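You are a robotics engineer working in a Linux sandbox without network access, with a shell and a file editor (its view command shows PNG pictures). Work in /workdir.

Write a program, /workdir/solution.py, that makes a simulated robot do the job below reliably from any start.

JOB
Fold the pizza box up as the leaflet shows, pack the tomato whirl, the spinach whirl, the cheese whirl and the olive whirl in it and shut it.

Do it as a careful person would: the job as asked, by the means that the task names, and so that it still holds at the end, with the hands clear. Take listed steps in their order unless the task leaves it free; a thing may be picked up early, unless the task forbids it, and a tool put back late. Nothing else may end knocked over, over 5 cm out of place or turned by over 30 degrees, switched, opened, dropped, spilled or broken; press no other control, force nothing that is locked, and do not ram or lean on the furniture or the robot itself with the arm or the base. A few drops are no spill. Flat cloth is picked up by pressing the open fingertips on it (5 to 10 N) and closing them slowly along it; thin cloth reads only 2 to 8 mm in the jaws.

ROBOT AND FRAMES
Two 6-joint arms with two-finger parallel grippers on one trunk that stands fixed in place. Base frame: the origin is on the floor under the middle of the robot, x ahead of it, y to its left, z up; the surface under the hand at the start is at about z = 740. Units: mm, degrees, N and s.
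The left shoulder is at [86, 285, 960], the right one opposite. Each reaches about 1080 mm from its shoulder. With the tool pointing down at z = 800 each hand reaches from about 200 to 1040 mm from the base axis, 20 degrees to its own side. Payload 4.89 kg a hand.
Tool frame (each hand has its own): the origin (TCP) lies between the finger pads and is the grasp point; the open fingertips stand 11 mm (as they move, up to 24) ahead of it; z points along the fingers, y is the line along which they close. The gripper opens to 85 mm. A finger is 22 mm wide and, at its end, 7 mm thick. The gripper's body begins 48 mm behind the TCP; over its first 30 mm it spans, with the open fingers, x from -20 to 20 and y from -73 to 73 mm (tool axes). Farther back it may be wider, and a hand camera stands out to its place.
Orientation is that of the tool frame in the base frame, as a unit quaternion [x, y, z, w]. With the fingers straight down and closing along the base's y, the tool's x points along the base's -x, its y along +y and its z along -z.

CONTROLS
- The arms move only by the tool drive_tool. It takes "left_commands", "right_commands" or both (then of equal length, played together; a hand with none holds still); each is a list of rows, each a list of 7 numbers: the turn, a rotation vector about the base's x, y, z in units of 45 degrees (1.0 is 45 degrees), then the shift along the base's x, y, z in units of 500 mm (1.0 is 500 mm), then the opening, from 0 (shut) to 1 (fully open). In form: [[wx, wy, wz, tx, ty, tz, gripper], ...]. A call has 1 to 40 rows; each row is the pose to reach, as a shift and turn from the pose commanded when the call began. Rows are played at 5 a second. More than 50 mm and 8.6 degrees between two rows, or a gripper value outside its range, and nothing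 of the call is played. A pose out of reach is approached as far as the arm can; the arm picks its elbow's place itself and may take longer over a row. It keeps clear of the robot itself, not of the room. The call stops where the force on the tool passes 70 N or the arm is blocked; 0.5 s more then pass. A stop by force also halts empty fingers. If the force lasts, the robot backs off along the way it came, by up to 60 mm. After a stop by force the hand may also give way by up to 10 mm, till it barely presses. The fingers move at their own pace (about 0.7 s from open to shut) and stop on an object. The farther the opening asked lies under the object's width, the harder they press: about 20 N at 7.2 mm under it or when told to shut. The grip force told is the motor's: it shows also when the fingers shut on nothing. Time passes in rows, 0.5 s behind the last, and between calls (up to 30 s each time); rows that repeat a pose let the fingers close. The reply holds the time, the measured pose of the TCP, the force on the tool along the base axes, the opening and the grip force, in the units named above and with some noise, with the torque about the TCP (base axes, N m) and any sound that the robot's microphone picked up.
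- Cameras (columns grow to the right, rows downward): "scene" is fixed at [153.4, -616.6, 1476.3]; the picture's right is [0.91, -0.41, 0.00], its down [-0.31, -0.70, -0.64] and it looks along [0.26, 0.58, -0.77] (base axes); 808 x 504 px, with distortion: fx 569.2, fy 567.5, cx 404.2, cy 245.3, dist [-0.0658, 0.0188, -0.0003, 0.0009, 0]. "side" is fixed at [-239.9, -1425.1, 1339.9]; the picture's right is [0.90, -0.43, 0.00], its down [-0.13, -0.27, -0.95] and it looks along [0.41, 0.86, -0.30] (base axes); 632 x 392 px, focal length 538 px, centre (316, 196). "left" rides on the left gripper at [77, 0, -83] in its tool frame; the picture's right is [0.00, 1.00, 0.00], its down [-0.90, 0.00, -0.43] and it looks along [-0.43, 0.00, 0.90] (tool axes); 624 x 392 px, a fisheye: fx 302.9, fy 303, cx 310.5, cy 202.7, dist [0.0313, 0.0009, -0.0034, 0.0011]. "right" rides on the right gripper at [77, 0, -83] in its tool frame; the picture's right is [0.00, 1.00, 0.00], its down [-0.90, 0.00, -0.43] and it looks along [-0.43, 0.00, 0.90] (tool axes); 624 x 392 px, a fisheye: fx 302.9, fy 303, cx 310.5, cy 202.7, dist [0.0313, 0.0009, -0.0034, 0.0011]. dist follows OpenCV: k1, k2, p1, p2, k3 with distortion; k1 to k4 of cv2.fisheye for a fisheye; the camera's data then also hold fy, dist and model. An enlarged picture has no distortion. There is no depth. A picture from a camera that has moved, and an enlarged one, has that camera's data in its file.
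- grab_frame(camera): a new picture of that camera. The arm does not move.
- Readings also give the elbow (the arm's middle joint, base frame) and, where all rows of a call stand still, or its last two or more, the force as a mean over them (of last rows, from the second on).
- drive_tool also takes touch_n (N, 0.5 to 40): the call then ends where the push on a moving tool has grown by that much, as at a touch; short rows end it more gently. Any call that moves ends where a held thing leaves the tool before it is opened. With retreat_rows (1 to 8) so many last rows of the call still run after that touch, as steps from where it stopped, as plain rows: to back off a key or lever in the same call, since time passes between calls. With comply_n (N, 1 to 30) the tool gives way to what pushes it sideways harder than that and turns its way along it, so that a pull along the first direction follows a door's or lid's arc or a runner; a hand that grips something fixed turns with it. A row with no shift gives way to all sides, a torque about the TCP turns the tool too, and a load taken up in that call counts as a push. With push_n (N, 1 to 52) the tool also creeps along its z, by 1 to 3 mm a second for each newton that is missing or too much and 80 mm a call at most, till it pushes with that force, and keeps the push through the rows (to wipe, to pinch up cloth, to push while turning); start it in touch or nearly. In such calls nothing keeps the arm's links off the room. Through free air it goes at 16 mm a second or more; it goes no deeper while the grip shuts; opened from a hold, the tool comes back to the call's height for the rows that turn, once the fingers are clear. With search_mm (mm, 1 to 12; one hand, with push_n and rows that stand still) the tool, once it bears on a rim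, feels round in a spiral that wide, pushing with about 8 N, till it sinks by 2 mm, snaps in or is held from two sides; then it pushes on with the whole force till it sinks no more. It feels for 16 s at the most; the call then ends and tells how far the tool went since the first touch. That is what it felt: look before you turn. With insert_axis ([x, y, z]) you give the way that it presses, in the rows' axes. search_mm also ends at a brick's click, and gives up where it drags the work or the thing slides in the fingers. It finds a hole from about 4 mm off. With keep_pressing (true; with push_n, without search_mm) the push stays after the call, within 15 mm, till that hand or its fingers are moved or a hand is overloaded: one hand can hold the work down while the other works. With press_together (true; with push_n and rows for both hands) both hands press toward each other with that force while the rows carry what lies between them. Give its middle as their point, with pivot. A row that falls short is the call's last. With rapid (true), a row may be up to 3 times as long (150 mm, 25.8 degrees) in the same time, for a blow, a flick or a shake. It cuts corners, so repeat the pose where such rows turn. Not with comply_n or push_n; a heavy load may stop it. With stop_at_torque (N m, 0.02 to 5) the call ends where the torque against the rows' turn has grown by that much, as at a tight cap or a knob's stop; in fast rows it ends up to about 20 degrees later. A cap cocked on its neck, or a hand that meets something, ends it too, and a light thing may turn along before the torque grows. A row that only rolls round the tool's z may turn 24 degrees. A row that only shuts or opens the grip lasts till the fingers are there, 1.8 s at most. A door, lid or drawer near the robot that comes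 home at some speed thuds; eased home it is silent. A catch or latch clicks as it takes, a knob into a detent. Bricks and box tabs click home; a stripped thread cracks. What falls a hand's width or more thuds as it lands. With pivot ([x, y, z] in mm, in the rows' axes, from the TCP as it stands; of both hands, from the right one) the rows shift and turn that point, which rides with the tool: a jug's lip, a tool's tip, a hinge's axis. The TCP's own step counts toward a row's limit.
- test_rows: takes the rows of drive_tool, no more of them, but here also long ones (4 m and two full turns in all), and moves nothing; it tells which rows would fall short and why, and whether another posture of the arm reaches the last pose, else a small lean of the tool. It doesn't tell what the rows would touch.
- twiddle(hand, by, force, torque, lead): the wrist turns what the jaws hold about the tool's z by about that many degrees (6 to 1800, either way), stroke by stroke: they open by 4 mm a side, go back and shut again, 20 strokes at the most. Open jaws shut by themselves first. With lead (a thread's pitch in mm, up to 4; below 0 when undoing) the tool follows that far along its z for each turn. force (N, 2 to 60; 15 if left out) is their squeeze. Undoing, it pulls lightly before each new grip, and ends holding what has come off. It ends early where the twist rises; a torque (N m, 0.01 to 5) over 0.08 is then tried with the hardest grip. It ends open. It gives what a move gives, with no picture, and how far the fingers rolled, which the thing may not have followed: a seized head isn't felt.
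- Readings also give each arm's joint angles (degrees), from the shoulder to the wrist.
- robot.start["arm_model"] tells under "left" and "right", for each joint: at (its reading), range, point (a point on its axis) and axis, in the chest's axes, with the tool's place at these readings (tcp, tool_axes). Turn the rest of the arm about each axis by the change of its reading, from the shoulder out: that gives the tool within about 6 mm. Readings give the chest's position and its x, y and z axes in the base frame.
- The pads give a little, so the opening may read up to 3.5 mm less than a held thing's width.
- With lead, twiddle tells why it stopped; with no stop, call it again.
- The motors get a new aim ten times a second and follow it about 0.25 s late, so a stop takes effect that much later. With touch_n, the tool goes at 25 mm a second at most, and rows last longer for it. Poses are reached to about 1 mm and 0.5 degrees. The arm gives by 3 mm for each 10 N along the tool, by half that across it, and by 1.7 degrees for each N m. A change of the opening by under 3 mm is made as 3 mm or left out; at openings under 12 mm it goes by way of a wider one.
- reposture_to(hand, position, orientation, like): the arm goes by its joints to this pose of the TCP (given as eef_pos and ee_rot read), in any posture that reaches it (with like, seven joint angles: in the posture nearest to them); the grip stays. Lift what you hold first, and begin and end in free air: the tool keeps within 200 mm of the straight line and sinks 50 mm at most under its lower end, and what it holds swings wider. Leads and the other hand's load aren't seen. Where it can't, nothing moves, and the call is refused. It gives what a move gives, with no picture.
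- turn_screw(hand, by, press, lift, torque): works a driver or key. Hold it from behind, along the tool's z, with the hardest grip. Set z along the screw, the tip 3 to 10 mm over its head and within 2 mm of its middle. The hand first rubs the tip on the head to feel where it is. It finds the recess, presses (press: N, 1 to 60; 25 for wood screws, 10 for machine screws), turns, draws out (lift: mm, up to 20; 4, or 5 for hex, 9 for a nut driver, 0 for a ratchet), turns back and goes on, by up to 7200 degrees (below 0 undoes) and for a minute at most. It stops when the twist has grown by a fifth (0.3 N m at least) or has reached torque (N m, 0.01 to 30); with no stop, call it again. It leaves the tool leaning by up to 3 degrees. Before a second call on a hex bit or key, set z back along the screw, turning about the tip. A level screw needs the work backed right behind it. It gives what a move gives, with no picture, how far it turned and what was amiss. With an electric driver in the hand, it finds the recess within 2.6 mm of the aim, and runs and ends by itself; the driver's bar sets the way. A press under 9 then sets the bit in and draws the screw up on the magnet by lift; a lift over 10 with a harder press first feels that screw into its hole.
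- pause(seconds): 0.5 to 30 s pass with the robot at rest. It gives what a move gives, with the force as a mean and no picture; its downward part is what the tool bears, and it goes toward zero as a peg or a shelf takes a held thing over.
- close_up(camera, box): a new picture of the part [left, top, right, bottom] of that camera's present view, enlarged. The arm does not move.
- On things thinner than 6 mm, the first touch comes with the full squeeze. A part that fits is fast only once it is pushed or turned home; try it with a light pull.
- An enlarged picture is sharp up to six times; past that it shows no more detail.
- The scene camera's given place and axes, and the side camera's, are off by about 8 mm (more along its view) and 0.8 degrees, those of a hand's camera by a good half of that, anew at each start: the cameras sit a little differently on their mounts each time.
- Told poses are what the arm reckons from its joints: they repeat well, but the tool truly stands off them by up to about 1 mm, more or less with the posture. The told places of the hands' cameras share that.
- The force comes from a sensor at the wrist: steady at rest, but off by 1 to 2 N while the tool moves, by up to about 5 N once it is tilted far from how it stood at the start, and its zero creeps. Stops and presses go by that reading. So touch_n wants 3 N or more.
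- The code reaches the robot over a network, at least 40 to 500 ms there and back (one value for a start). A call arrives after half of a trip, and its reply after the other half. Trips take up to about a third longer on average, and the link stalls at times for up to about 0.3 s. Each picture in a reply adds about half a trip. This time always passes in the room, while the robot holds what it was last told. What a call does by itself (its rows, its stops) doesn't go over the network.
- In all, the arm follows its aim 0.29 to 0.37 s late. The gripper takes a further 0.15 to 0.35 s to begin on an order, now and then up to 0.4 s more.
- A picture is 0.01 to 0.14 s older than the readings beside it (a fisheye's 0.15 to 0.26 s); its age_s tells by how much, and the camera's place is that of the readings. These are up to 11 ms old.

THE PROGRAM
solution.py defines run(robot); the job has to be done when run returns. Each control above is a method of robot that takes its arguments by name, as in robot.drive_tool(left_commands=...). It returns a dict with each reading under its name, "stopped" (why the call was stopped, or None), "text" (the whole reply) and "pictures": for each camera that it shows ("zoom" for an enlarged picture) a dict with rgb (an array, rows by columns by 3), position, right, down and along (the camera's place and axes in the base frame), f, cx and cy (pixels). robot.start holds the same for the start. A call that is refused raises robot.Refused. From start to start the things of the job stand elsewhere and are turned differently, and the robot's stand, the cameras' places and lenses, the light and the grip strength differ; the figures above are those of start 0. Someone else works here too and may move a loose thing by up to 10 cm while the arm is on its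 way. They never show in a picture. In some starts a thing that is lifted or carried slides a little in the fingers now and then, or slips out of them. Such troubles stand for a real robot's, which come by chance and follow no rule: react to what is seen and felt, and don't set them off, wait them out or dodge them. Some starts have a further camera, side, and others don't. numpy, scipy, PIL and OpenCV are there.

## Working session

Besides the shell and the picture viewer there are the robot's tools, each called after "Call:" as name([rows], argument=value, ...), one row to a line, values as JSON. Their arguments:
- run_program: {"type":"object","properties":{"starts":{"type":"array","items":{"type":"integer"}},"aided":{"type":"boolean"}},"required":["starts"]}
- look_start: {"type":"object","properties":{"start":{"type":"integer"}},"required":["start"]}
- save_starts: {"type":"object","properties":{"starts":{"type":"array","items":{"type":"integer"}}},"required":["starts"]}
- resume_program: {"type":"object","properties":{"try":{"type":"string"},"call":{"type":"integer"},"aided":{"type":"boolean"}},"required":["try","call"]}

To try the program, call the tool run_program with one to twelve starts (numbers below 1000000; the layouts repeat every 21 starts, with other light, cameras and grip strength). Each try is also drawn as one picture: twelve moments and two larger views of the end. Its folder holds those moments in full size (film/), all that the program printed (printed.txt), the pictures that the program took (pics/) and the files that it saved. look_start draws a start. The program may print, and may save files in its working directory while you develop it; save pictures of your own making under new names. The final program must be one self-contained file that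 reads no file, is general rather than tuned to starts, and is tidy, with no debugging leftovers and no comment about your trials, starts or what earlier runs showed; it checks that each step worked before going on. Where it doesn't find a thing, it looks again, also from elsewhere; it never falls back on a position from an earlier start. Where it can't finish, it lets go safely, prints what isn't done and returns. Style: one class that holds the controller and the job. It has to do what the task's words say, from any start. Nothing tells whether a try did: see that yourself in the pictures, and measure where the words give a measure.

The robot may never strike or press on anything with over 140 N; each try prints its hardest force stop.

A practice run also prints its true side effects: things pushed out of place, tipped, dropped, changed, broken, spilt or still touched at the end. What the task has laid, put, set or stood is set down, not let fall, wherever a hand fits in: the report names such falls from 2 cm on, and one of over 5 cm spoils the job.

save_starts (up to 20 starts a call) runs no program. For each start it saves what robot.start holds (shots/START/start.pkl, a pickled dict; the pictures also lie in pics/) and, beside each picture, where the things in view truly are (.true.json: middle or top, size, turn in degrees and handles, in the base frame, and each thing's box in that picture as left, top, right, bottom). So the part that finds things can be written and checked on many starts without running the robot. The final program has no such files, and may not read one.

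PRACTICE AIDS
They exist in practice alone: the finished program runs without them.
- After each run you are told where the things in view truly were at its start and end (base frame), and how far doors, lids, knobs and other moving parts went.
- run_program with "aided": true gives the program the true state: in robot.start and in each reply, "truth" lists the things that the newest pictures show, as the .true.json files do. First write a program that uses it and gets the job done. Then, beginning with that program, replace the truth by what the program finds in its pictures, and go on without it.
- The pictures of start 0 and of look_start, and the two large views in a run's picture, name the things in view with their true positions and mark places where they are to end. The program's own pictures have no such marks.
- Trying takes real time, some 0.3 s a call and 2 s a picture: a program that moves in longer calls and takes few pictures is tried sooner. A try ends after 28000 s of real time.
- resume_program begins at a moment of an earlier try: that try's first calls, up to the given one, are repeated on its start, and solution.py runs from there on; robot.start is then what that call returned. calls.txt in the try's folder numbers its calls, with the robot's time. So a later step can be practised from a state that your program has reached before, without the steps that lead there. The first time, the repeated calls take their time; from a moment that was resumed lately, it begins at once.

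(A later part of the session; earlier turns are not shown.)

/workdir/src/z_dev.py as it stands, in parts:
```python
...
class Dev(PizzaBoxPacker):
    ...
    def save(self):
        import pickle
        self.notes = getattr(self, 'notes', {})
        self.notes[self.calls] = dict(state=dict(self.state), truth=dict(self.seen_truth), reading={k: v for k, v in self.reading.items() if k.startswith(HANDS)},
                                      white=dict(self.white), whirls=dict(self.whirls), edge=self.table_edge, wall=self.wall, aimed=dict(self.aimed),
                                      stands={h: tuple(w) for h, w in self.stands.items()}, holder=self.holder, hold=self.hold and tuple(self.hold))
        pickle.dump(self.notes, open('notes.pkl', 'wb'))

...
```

View /workdir/runs/087_start1273/film.png

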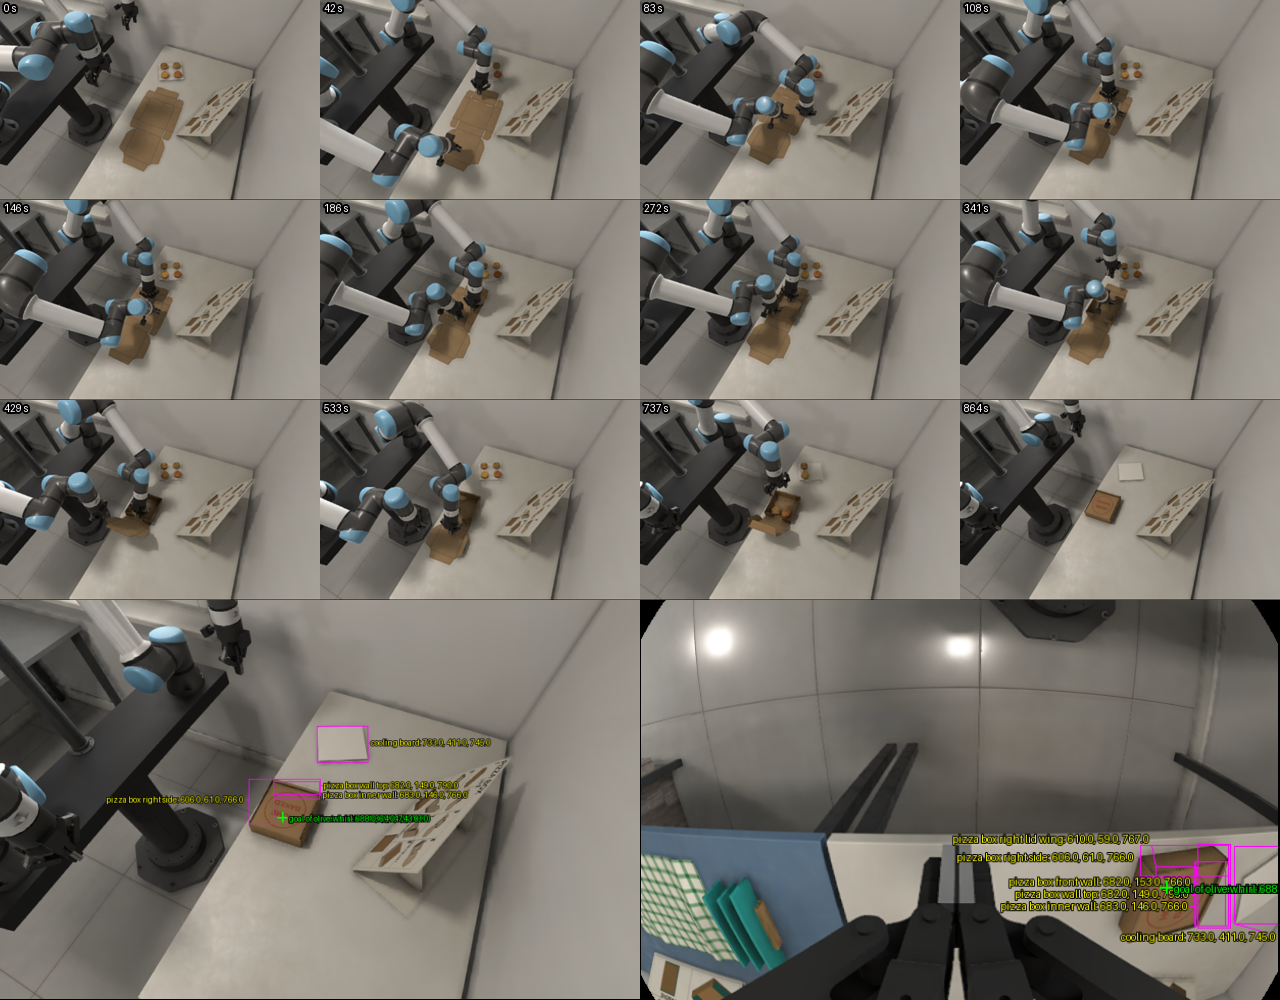

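```bash
cd /workdir; cat src/e_steps.py
```

```text
    # ---------------------------------------------------------------- the plans for the folds

    @staticmethod
    def hold_at(hand, x, y, swing):
        """The pose in which a hand holds the blank down, leaning to its own end and swung toward the robot."""
        axes = turn(Z, END[hand] * swing) @ tool(90 * END[hand], 0, 20 * END[hand])
        return Way(vec(x, y, 2.2), axes, HEEL, force=HOLDING_FORCE, step=8)

    @staticmethod
    def take_edge(hand, push, squeeze):
        """Moves that feel how high the card lies and then, just clear of the table, feel for its edge."""
        beside = raised(push(out=8), .8, 8)
        meet = [raised(beside, 12), beside, raised(push(out=2), .6, 4), push(step=2), push(squeeze=squeeze, step=2.5)]
        leeway = 4.5 + squeeze / 3
        if beside.point[2] >= 2:
            return [Move(**{hand: [raised(beside, 100), *meet]}, feels=True, leeway=leeway)]
        on_card = raised(push(out=-62), CARD + TIP_SINK, 3)._replace(force=5 * Z)
        return [Move(**{hand: [raised(on_card, 100), raised(on_card, 8), on_card]}, feels=True),
                Move(**{hand: [raised(on_card, 10), *meet]}, feels=True, leeway=leeway)]

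    def plan_fold(self, name, edges, top, angles, hand, lean, swing, pressure):
        """Lifts a panel by friction on its edge, then bends it over far enough to stay up once it has sprung back.

        For each hand, edges tells the point that it pushes and where along the blank the other hand holds.
        """
        panel, holder, (edge, held_at) = PANELS[name], OTHER[hand], edges[hand]
        axes = tool(180, -lean) if panel.outward[1] else tool(90 * END[hand], 0, lean * END[hand])
        at = leading(axes, -panel.outward - Z)
        bending = CREASE_TORQUE / (edge @ panel.outward - panel.crease)
        start, rest = max(0, angles[name] - 4), .6 * top - 2

        def push(angle=start, out=0, squeeze=0, bend=0, step=40):
            point, turned = on_panel(name, edge + out * panel.outward - TIP_SINK * Z, {name: angle})
            return Way(point, axes, at, force=turned @ (squeeze * panel.outward - bend * bending * Z), step=step)

        lift = [push(angle, 0, pressure, min(1, (angle - start) / 22)) for angle in np.arange(start + 5, 81, 5)]
        over = [push(angle, -6.5, bend=.75) for angle in np.arange(top, 85, -7)[::-1]]
        back = [push(angle, -6.5) for angle in (*np.linspace(top, rest + 8, 5), rest + 4, rest, rest - 4)]
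        away = push(rest - 20, 5)
        return Plan(holder, self.hold_at(holder, 0, held_at, swing), [
            *self.take_edge(hand, push, pressure),
            Move(**{hand: lift + over}, pause=6),
            Move(**{hand: [*back, away, raised(away, 80)]})])

    def plan_ear(self, flank, hand, top, angles, lean, swing):
        """Sweeps an ear round its upright crease into the box."""
        name, holder = f"{flank} {'front' if hand == 'left' else 'back'} ear", OTHER[hand]
        axes = tool(90 * END[hand], -lean)

        def push(angle):
            height = np.interp(angle, (60, 100), (18, 2))
            point, turned = on_panel(name, vec(FLANKS[flank] * (SIDE + height), END[hand] * (EAR + 38), 0),
                                     {**angles, name: angle})
            inward = turned @ Z
            return Way(point - inward * ((FINGER_CORNERS - TIP) @ axes.T @ inward).max(), axes)

        return Plan(holder, self.hold_at(holder, 0, 62 * END[holder], swing), [
            Move(**{hand: [raised(push(-25), 80), *map(push, [-25, -12, *np.linspace(0, top, 11)])]}, pause=5),
            Move(**{hand: [*map(push, np.linspace(top, 62, 6)), raised(push(62), 90)]})])

    def plan_wall(self, name, angles, flank, lean, swing, *, hand, width, radius, top, dwell, squeeze, held_at):
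        """Raises the front or the back wall by friction on a side edge of what hangs on it, and eases it back."""
        holder, end, outward = OTHER[hand], END[hand], FLANKS[flank] * X
        axes = tool(180, 0, end * lean)
        at = leading(axes, -outward - Z)
        start = min(angles[name] - 3, top - 8) if angles[name] > 8 else 0
        edge = width * outward + (FRONT + radius) * end * Y - TIP_SINK * Z

        def push(angle=start, out=0, squeeze=0, bend=0, step=40):
            point, turned = on_panel(name, edge + out * outward, {name: angle})
            force = turned @ (squeeze * outward - bend * CREASE_TORQUE / radius * Z)
            return Way(point, axes, at, force=force, step=step)

        yielding = radius ** 2 / 48000
        up = [push(angle, -yielding * np.sqrt(angle - start), squeeze, min(1, (angle - start) / 25))
              for angle in np.arange(top, start, -4)[::-1]]
        depth = yielding * np.sqrt(top - start)
        up += [push(top, -depth - .35 * row, squeeze, 1) for row in range(dwell)]
        down = [push(top * (1 - .4 * t), -depth - .35 * dwell, squeeze, .87 * (1 - t)) for t in np.arange(1, 7) / 6]
        away = push(.6 * top, 10)
        return Plan(holder, self.hold_at(holder, 0, held_at, swing), [
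            *self.take_edge(hand, push, squeeze),
            Move(**{hand: up}, leeway=12),
            Move(**{hand: [*down, away, raised(away, 80)]})])

    def plan_roll(self, angles, flank, swing):
        """Bends the inner wall over the ears, pinches it home with its tabs lifted clear, and presses them in."""
        side = FLANKS[flank]
        over, inside = tool(90, 11 * side), tool(-90, -13 * side, -22)
        sole = leading(over, -Y - Z) + 8 * X

        def bend(y, z, force=0 * Z, step=40):
            return Way(vec(43 * side, y, z), over, sole, force=force, step=step)

        def arc(angle):
            return 93 - 54.5 * sin(angle), 49 + 54.5 * cos(angle) + 1.5 * sin(angle)

        def back_up(y, z, force=0 * Z, tilt=35, step=40):
            return Way(vec(-43 * side, y, z), tool(90, 0, tilt), force=force, step=step)

        def inner(y, z, force=0 * Z, step=40):
            return Way(vec(-43 * side, y, z), inside, TOE, force=force, step=step)

        def tuck(push, lift, radius, *folds):
            folded = dict(zip(('front wall', 'wall top', 'inner wall'), folds))
            point, turned = on_panel('inner wall', (PANELS['inner wall'].crease + radius) * Y, folded)
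            return inner(*point[1:], turned @ (lift * Y - push * Z), 6)

        def pinch(*stages, leeway):
            pushes = [tuck(*stage) for stage in stages]
            backing = [back_up(88 + 48 * cos(wall), 50.5, (6 + lift / 2) * Z - push.force[1] * (Y + .7 * Z))
                       for (_, lift, _, wall, _, _), push in zip(stages, pushes)]
            return Move(left=backing, right=pushes, leeway=leeway)

        def stand_up(angle, rise=0):
            point, turned = on_panel('front wall', vec(-43 * side, FRONT + 38 + rise, 0), {'front wall': angle})
            return Way(point, tool(90, 0, 35), TOE, force=-4 * (angle > angles['front wall']) * turned @ Z, step=8)

        bent = min(85, angles['wall top'] + angles['inner wall'])
        hold = self.hold_at('right', 0, -62, swing)
        take_over, keep_down = [raised(hold, 68), inner(0, 105)], inner(55, 61, 4 * Z, 6)
        if bent < 25:
            y, z = arc(35)
            bending = [
                Move(left=[bend(182, 120), bend(182, 48), bend(y + 33, z - 2, step=15), bend(y + 4, z, 3 * (Y + Z), 8),
                           bend(y - 11, z, 3 * Y + 5 * Z, 6),
                           *(bend(*arc(angle), vec(0, -2, 4.5 / sin(angle)), 6) for angle in range(35, 86, 10))]),
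                Move(right=[*take_over, inner(55, 80), keep_down], leeway=15),
                Move(left=[bend(40, 72), bend(100, 78), back_up(106, 72), back_up(99, 57),
                           back_up(95, 52, 2 * Y + 3 * Z, step=4)])]
        else:
            beside = stand_up(30)._replace(point=vec(-43 * side, 160, 22), step=40)
            bending = [
                Move(left=[raised(beside, 100), beside, *map(stand_up, range(32, 89, 8)), stand_up(90, 18),
                           back_up(90, 50.5, 4 * Y + 16 * Z, 28, 3)]),
                Move(right=[*take_over, inner(arc(bent)[0] + 10, 105),
                            *(inner(*arc(angle) + vec(10, 10), step=8) for angle in (bent, 85)), keep_down], leeway=15)]
        return Plan('right', hold, [
            *bending,
            pinch((6, 0, 33, 84, 76, 38), (7, 0, 36, 85, 76, 52), (8, 0, 39, 88, 76, 66), leeway=18),
            pinch((11, 4, 38, 89, 74, 81), (15, 7, 33, 90, 68, 99), (22, 10, 28, 90, 66, 114), leeway=25),
            pinch((0, 0, 26, 90, 68, 100), (0, 0, 37, 90, 68, 101), (12, 0, 37, 90, 68, 108),
                  (20, 5, 34, 90, 66, 114), (24, 9, 30, 90, 66, 114), leeway=25),
            Move(left=[back_up(88, 50.5, vec(0, 22, force), tilt, 2) for tilt, force in ((22, 28), (12, 36))],
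                 right=[tuck(24, lift, 30, 90, top, 180 - top) for lift, top in ((5, 72), (0, 82))]),
            Move(left=[back_up(88, 50.5, 32 * Z, 12)],
                 right=[tuck(0, 0, 30, 90, 90, 90), inner(50, 24, step=10), inner(20, 40)]),
            Move(left=[back_up(88, 51, 36 * Z, 0)]),
            Move(left=[back_up(88, 70, tilt=0), back_up(120, 150, tilt=0)], right=[inner(20, 60), inner(-60, 150)])])

    def plan_lid_back(self, angles, flank, lean, swing):
        """Stands the back wall and the lid up with a finger that slants in under a wing."""
        outward = FLANKS[flank] * X
        axes = tool(180, 30 * FLANKS[flank], -lean)
        start = max(min(10.5, angles['back wall']), angles['back wall'] - 12)
        under = min(20, (175 * sin(start) - 13) / cos(30))

        def lift(angle, out=0, step=40):
            point, _ = on_panel('back wall', (WING_EDGE + out) * outward - (BACK + 175) * Y, {'back wall': angle})
            return Way(point, axes, leading(axes, Y - outward) - under * Z, step=step)

        beside = lift(start, 22, 8)
        return Plan('left', self.hold_at('left', 0, -62, swing), [
            Move(right=[raised(beside, 80), raised(beside, 10), beside, lift(start, 0, 6),
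                        *map(lift, np.linspace(start, 97, 20))], pause=1.5, leeway=12),
            Move(right=[*map(lift, np.linspace(97, 36, 12)), lift(36, 22), raised(lift(36, 22), 80)])])

    def plan_lid_down(self, angles, lean, swing):
        """Lays the lid back on the table, where its wings and its flap can be creased."""
        axes = tool(-90, -lean)

        def press(angle, force=0, step=20):
            point, _ = on_panel('lid', vec(0, -LID - 100, CARD), {'back wall': angle})
            return Way(point, axes, leading(axes, -Y - Z), force=force * Z, step=step)

        start = angles['back wall'] + angles['lid'] + 8
        return Plan('left', self.hold_at('left', 0, -62, swing), [
            Move(right=[raised(press(start), 70), *map(press, np.linspace(start, 6, 8)), press(0, 20, 6)], pause=6),
            Move(right=[press(5), press(10), press(15), press(25), raised(press(25), 80)])])

    def plan_lid_up(self, angles, flank, swing):
        """Takes the lid by a wing, stands the back wall up and sets the lid's crease a little."""
        side, name = FLANKS[flank], flank + ' wing'

        def pinch(back, lid, wing=75, grip=0, out=0):
            folded, tilt = {'back wall': back, 'lid': lid, name: wing}, back + lid
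            point, _ = on_panel(name, vec(side * (WING + 22 + out), -LID - 70, CARD / 2), folded)
            along_wing = turn(X, -tilt) @ turn(Y, side * (90 - wing)) @ turn(X, tilt)
            axes = along_wing @ tool(-90, 0, np.interp(tilt, (0, 90), (-15, 35)))
            return Way(point, axes, 14 * Z, grip, step=40 if out else 15)

        start, rest = (angles['back wall'], angles['lid']), (42, 12, 60)
        hold = self.hold_at('left', -25 * side, 50, 0)._replace(axes=turn(Z, swing) @ tool(90, -10 * side, 25))
        return Plan('left', hold, [
            Move(right=[*(pinch(*start, angles[name] + 12, 38, out) for out in (80, 30, 11)), pinch(*start, 68, 38)]),
            Move(right=[pinch(*start, 68, grip) for grip in (20, 0, 0, 0, 0)]),
            Move(right=[pinch(back, 0) for back in np.linspace(start[0], 90, 9)], pause=5),
            Move(right=[pinch(88, 10), pinch(75, 22), pinch(60, 28), pinch(*rest[:2]), pinch(*rest)]),
            Move(right=[*(pinch(*rest, grip) for grip in (20, 45, 45, 45)),
                        pinch(*rest, 45, 45), pinch(*rest, 45, 80)])])

    def plan_tuck(self, angles, far, lean):
        """Both hands squeeze the wings in, equally far from their creases, and carry them in between the sides."""
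        def squeeze(back, lid, x, force=0, step=15):
            ways = {}
            for hand in HANDS:
                sign = 1 if hand == far else -1
                depth = CARD / 2 + 14 + 5.5 * abs(sin(back + lid - lean * END[hand]))
                point, _ = on_panel('lid', vec(sign * x, -LID - 125, depth), {'back wall': back, 'lid': lid})
                axes = tool(180, sign * (15 - (x - 75) / 4.6), lean * END[hand])
                ways[hand] = Way(point, axes, TIP + 11 * sign * X, force=sign * force * X, step=step)
            return ways

        def both(*poses, touch=None):
            return Move(**{hand: [pose[hand] for pose in poses] for hand in HANDS}, touch=touch)

        def above(pose):
            return {hand: raised(way, 70) for hand, way in pose.items()}

        start = vec(angles['back wall'], angles['lid'])
        return Plan(None, None, [
            both(above(squeeze(*start, 118)), squeeze(*start, 118, step=30)),
            both(squeeze(*start, 102, step=8), squeeze(*start, 75, 6, 4)),
            both(*(squeeze(*folds, 75, 6, 8) for folds in np.linspace(start, (88, 42), 9)[1:]), touch=18),
            both(*(squeeze(88, lid, 75, 6, 6) for lid in (50, 57, 64, 70)), touch=18),
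            both(squeeze(88, 70, 95, step=5), above(squeeze(88, 70, 110)))])

    def plan_shut(self, angles, lean, overhang):
        """One hand is a shoehorn for the flap on the front wall while the other presses the lid down."""
        def horn(y, z, force=0, step=40):
            return Way(vec(0, y, z), tool(90, -lean, 20), TOE, force=force * Z, step=step)

        def press(lid, force=0):
            point, _ = on_panel('lid', vec(0, -LID - 100, 0), {'back wall': 90, 'lid': lid})
            return Way(point + 11 * abs(sin(72 - lid)) * Z, tool(-90, 0, -18), force=force * Z, step=8)

        start = min(angles['lid'], 70) - 10
        y, z = 78 - overhang, 54.6 + overhang * sin(20)
        return Plan(None, None, [
            Move(left=[horn(130, 170), horn(110, 75), horn(90, 63), horn(y, 62, step=8), horn(y, z, 10, 3)],
                 right=[raised(press(start), 60), raised(press(start), 60), raised(press(start), 10)]),
            Move(right=[press(lid, 4) for lid in (*np.linspace(start, 75, 5), 78, 80)], touch=20),
            Move(left=[horn(y, z + 1.5, step=3), horn(95, 60, step=8), horn(130, 130)]),
            Move(right=[press(86, 5), press(90, 5), press(91, 12)], pause=6, touch=30),
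            Move(right=[raised(press(90), 10, 8), raised(press(90), 100)])])

    def plan_drag(self, angles, across, left_swing, right_swing):
        """Both hands press on the blank, far apart, so that it slides with them."""
        presses = {'left': self.hold_at('left', -30, 110, left_swing),
                   'right': self.hold_at('right', across, -250, right_swing)}
        return Plan(None, None, [Move(**{
            hand: [raised(way, 45), raised(way, 12), raised(way, .6, 4)._replace(force=15 * Z)]
            for hand, way in presses.items()})])

    def plan_whirl(self, name, spot, angles, hand, azimuth, lean, turned):
        """Takes a whirl between the fingers, softly, and brings it over a spot."""
        source = self.in_box_frame(self.whirls[name]) + (23 + 11 * sin(lean)) * Z

        def pick(back, grip, step=40):
            axes = turn(Z, azimuth) @ tool(0, lean)
            return Way(source - back * axes[:, 2], axes, 10 * Z, grip, step=step)

        held = pick(0, SOFT_GRIP)
        diagonal = turn(Z, 180 - END[hand] * turned) @ tool(0, max(0, lean - 20))
        return Plan(None, None, [
            Move(**{hand: [pick(90, 72)]}),
            Move(**{hand: [pick(45, 72)]}),
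            Move(**{hand: [pick(22, 72, 5), pick(0, 72, 2.5)]}, touch=4),
            Move(**{hand: [held] * 6}),
            Move(**{hand: [raised(held, 12, 6), raised(held, 56, 30)]}),
            Move(**{hand: [held._replace(point=spot + 78 * Z, axes=diagonal, step=30)]})])

    @staticmethod
    def plan_turn_over(angles, hand, azimuth):
        """Turns a whirl on the table over by two quarter turns, standing it on its rim in between."""
        axes = [turn(Z, azimuth) @ tool(0, lean) for lean in np.linspace(-55, 35, 7)]
        moves = []
        for start, end, lying in ((11.5, 28, axes[0]), (27, 12.5, axes[-1])):
            arc = [Way(TURNING_SPOT + 42 * Z, turned, 10 * Z - 8 * Z @ lying, SOFT_GRIP) for turned in axes]
            taken, laid = raised(arc[0], start - 42, 8), raised(arc[-1], end - 42, 5)
            coming = arc[::-1] if moves else [raised(taken, 100), raised(taken, 30)]
            moves += [[way._replace(grip=68) for way in (*coming, taken)], [taken] * 6,
                      [arc[0]._replace(step=8), *arc, laid], [laid._replace(grip=68)] * 6]
        return Plan(None, None, [Move(**{hand: ways}) for ways in (*moves, [raised(moves[-1][0], 100, 15)])])

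    # ---------------------------------------------------------------- the leaflet's steps

    def folding_steps(self):
        """The steps up to the open box: sides, ears, front wall, inner wall, back wall, wings and flap."""
        stances = dict(lean=(0, 15, 30), swing=(0, 30, 60))
        lifts = dict(stances, pressure=(18, 15, 13))
        flanks, swings, steps = ('near', 'far'), stances['swing'], []
        for flank, sign in FLANKS.items():
            name, edges = f'{flank} side', {hand: (sign * SIDE_EDGE * X, -62 * END[hand]) for hand in HANDS}
            steps.append(Step(name, partial(self.plan_fold, name, edges, 151), dict(hand=HANDS[::sign], **lifts),
                              {name: 86, f'{flank} front ear': -13, f'{flank} back ear': -13}, {name: (76, 100)}))
        for (end, hand, top, rest), flank in product((('back', 'right', 152, 91), ('front', 'left', 138, 82)), FLANKS):
            name = f'{flank} {end} ear'
            steps.append(Step(name, partial(self.plan_ear, flank, hand, top), dict(lean=(0, 10, 20), swing=swings),
                              {name: rest}, {name: (60, 120)}))
        front = dict(hand='left', width=77, radius=85, top=92, dwell=0, squeeze=11, held_at=36)
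        back = dict(hand='right', width=WING_EDGE, radius=175, top=50, dwell=10, squeeze=9, held_at=-62)
        steps += [
            Step('front wall', partial(self.plan_wall, 'front wall', **front), dict(flank=flanks, **stances),
                 {'front wall': 50}, {'front wall': (35, 95)}),
            Step('inner wall', self.plan_roll, dict(flank=flanks[::-1], swing=swings),
                 {'front wall': 90, 'wall top': 90, 'inner wall': 90, 'far side': 89, 'near side': 89},
                 {'front wall': (82, 98)}, 'click', {'front wall': 45, 'wall top': 55, 'inner wall': 30}),
            Step('back wall raised', partial(self.plan_wall, 'back wall', **back), dict(flank=flanks, **stances),
                 {'back wall': 15}, {'back wall': (8.5, 95)}),
            Step('back wall up', self.plan_lid_back, dict(flank=flanks, lean=(0, 15), swing=swings),
                 {'back wall': 32}, {'back wall': (22, 95)}),
            Step('lid laid back', self.plan_lid_down, stances,
                 {'back wall': 6, 'far wing': 0, 'near wing': 0}, {'back wall': (-5, 18)})]
        for flank, sign in FLANKS.items():
            name, x = f'{flank} wing', sign * WING_EDGE
            edges = {'right': (vec(x, -238, 0), -170), 'left': (vec(x, -205, 0), -272)}
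            steps.append(Step(name, partial(self.plan_fold, name, edges, 100), dict(hand=HANDS[::-1], **lifts),
                              {name: 56}, {name: (38, 75)}))
        return steps + [
            Step('flap', partial(self.plan_fold, 'flap', {'right': (-FLAP_EDGE * Y, -170)}, 153),
                 dict(hand=['right'], **lifts), {'flap': 88}, {'flap': (78, 105)}),
            Step('lid', self.plan_lid_up, dict(flank=flanks, swing=swings),
                 {'back wall': 40, 'lid': 10}, {'back wall': (28, 90)})]

    def closing_steps(self):
        """The steps that shut the box, with the wings and the flap inside."""
        return [
            Step('wings in', self.plan_tuck, dict(far=HANDS[::-1], lean=(24, 35, 46)),
                 {'back wall': 90, 'lid': 57, 'far wing': 87, 'near wing': 87},
                 {'back wall': (80, 100), 'lid': (45, 80)}),
            Step('lid shut', self.plan_shut, dict(lean=(0, 10, 20), overhang=(6.5, 9)),
                 {'lid': 91}, {'lid': (84, 130)})]
```

```bash
cd /workdir; ls runs/087_start1273/film | tail -4; python - <<'EOF'
import glob
from PIL import Image, ImageDraw
runs=sorted(glob.glob('/workdir/runs/087_start*'))
W=Image.new('RGB',(4*420,3*263))
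for i,r in enumerate(runs):
    im=Image.open(r+'/film.png').convert('RGB').crop((0,600,640,1000)).resize((420,263),Image.LANCZOS)
    ImageDraw.Draw(im).text((3,3),r[-4:],fill=(255,0,0)); W.paste(im,(i%4*420,i//4*263))
W.save('/workdir/m.png')
EOF
```

```text
08_429s.png
09_533s.png
10_737s.png
11_864s.png
```

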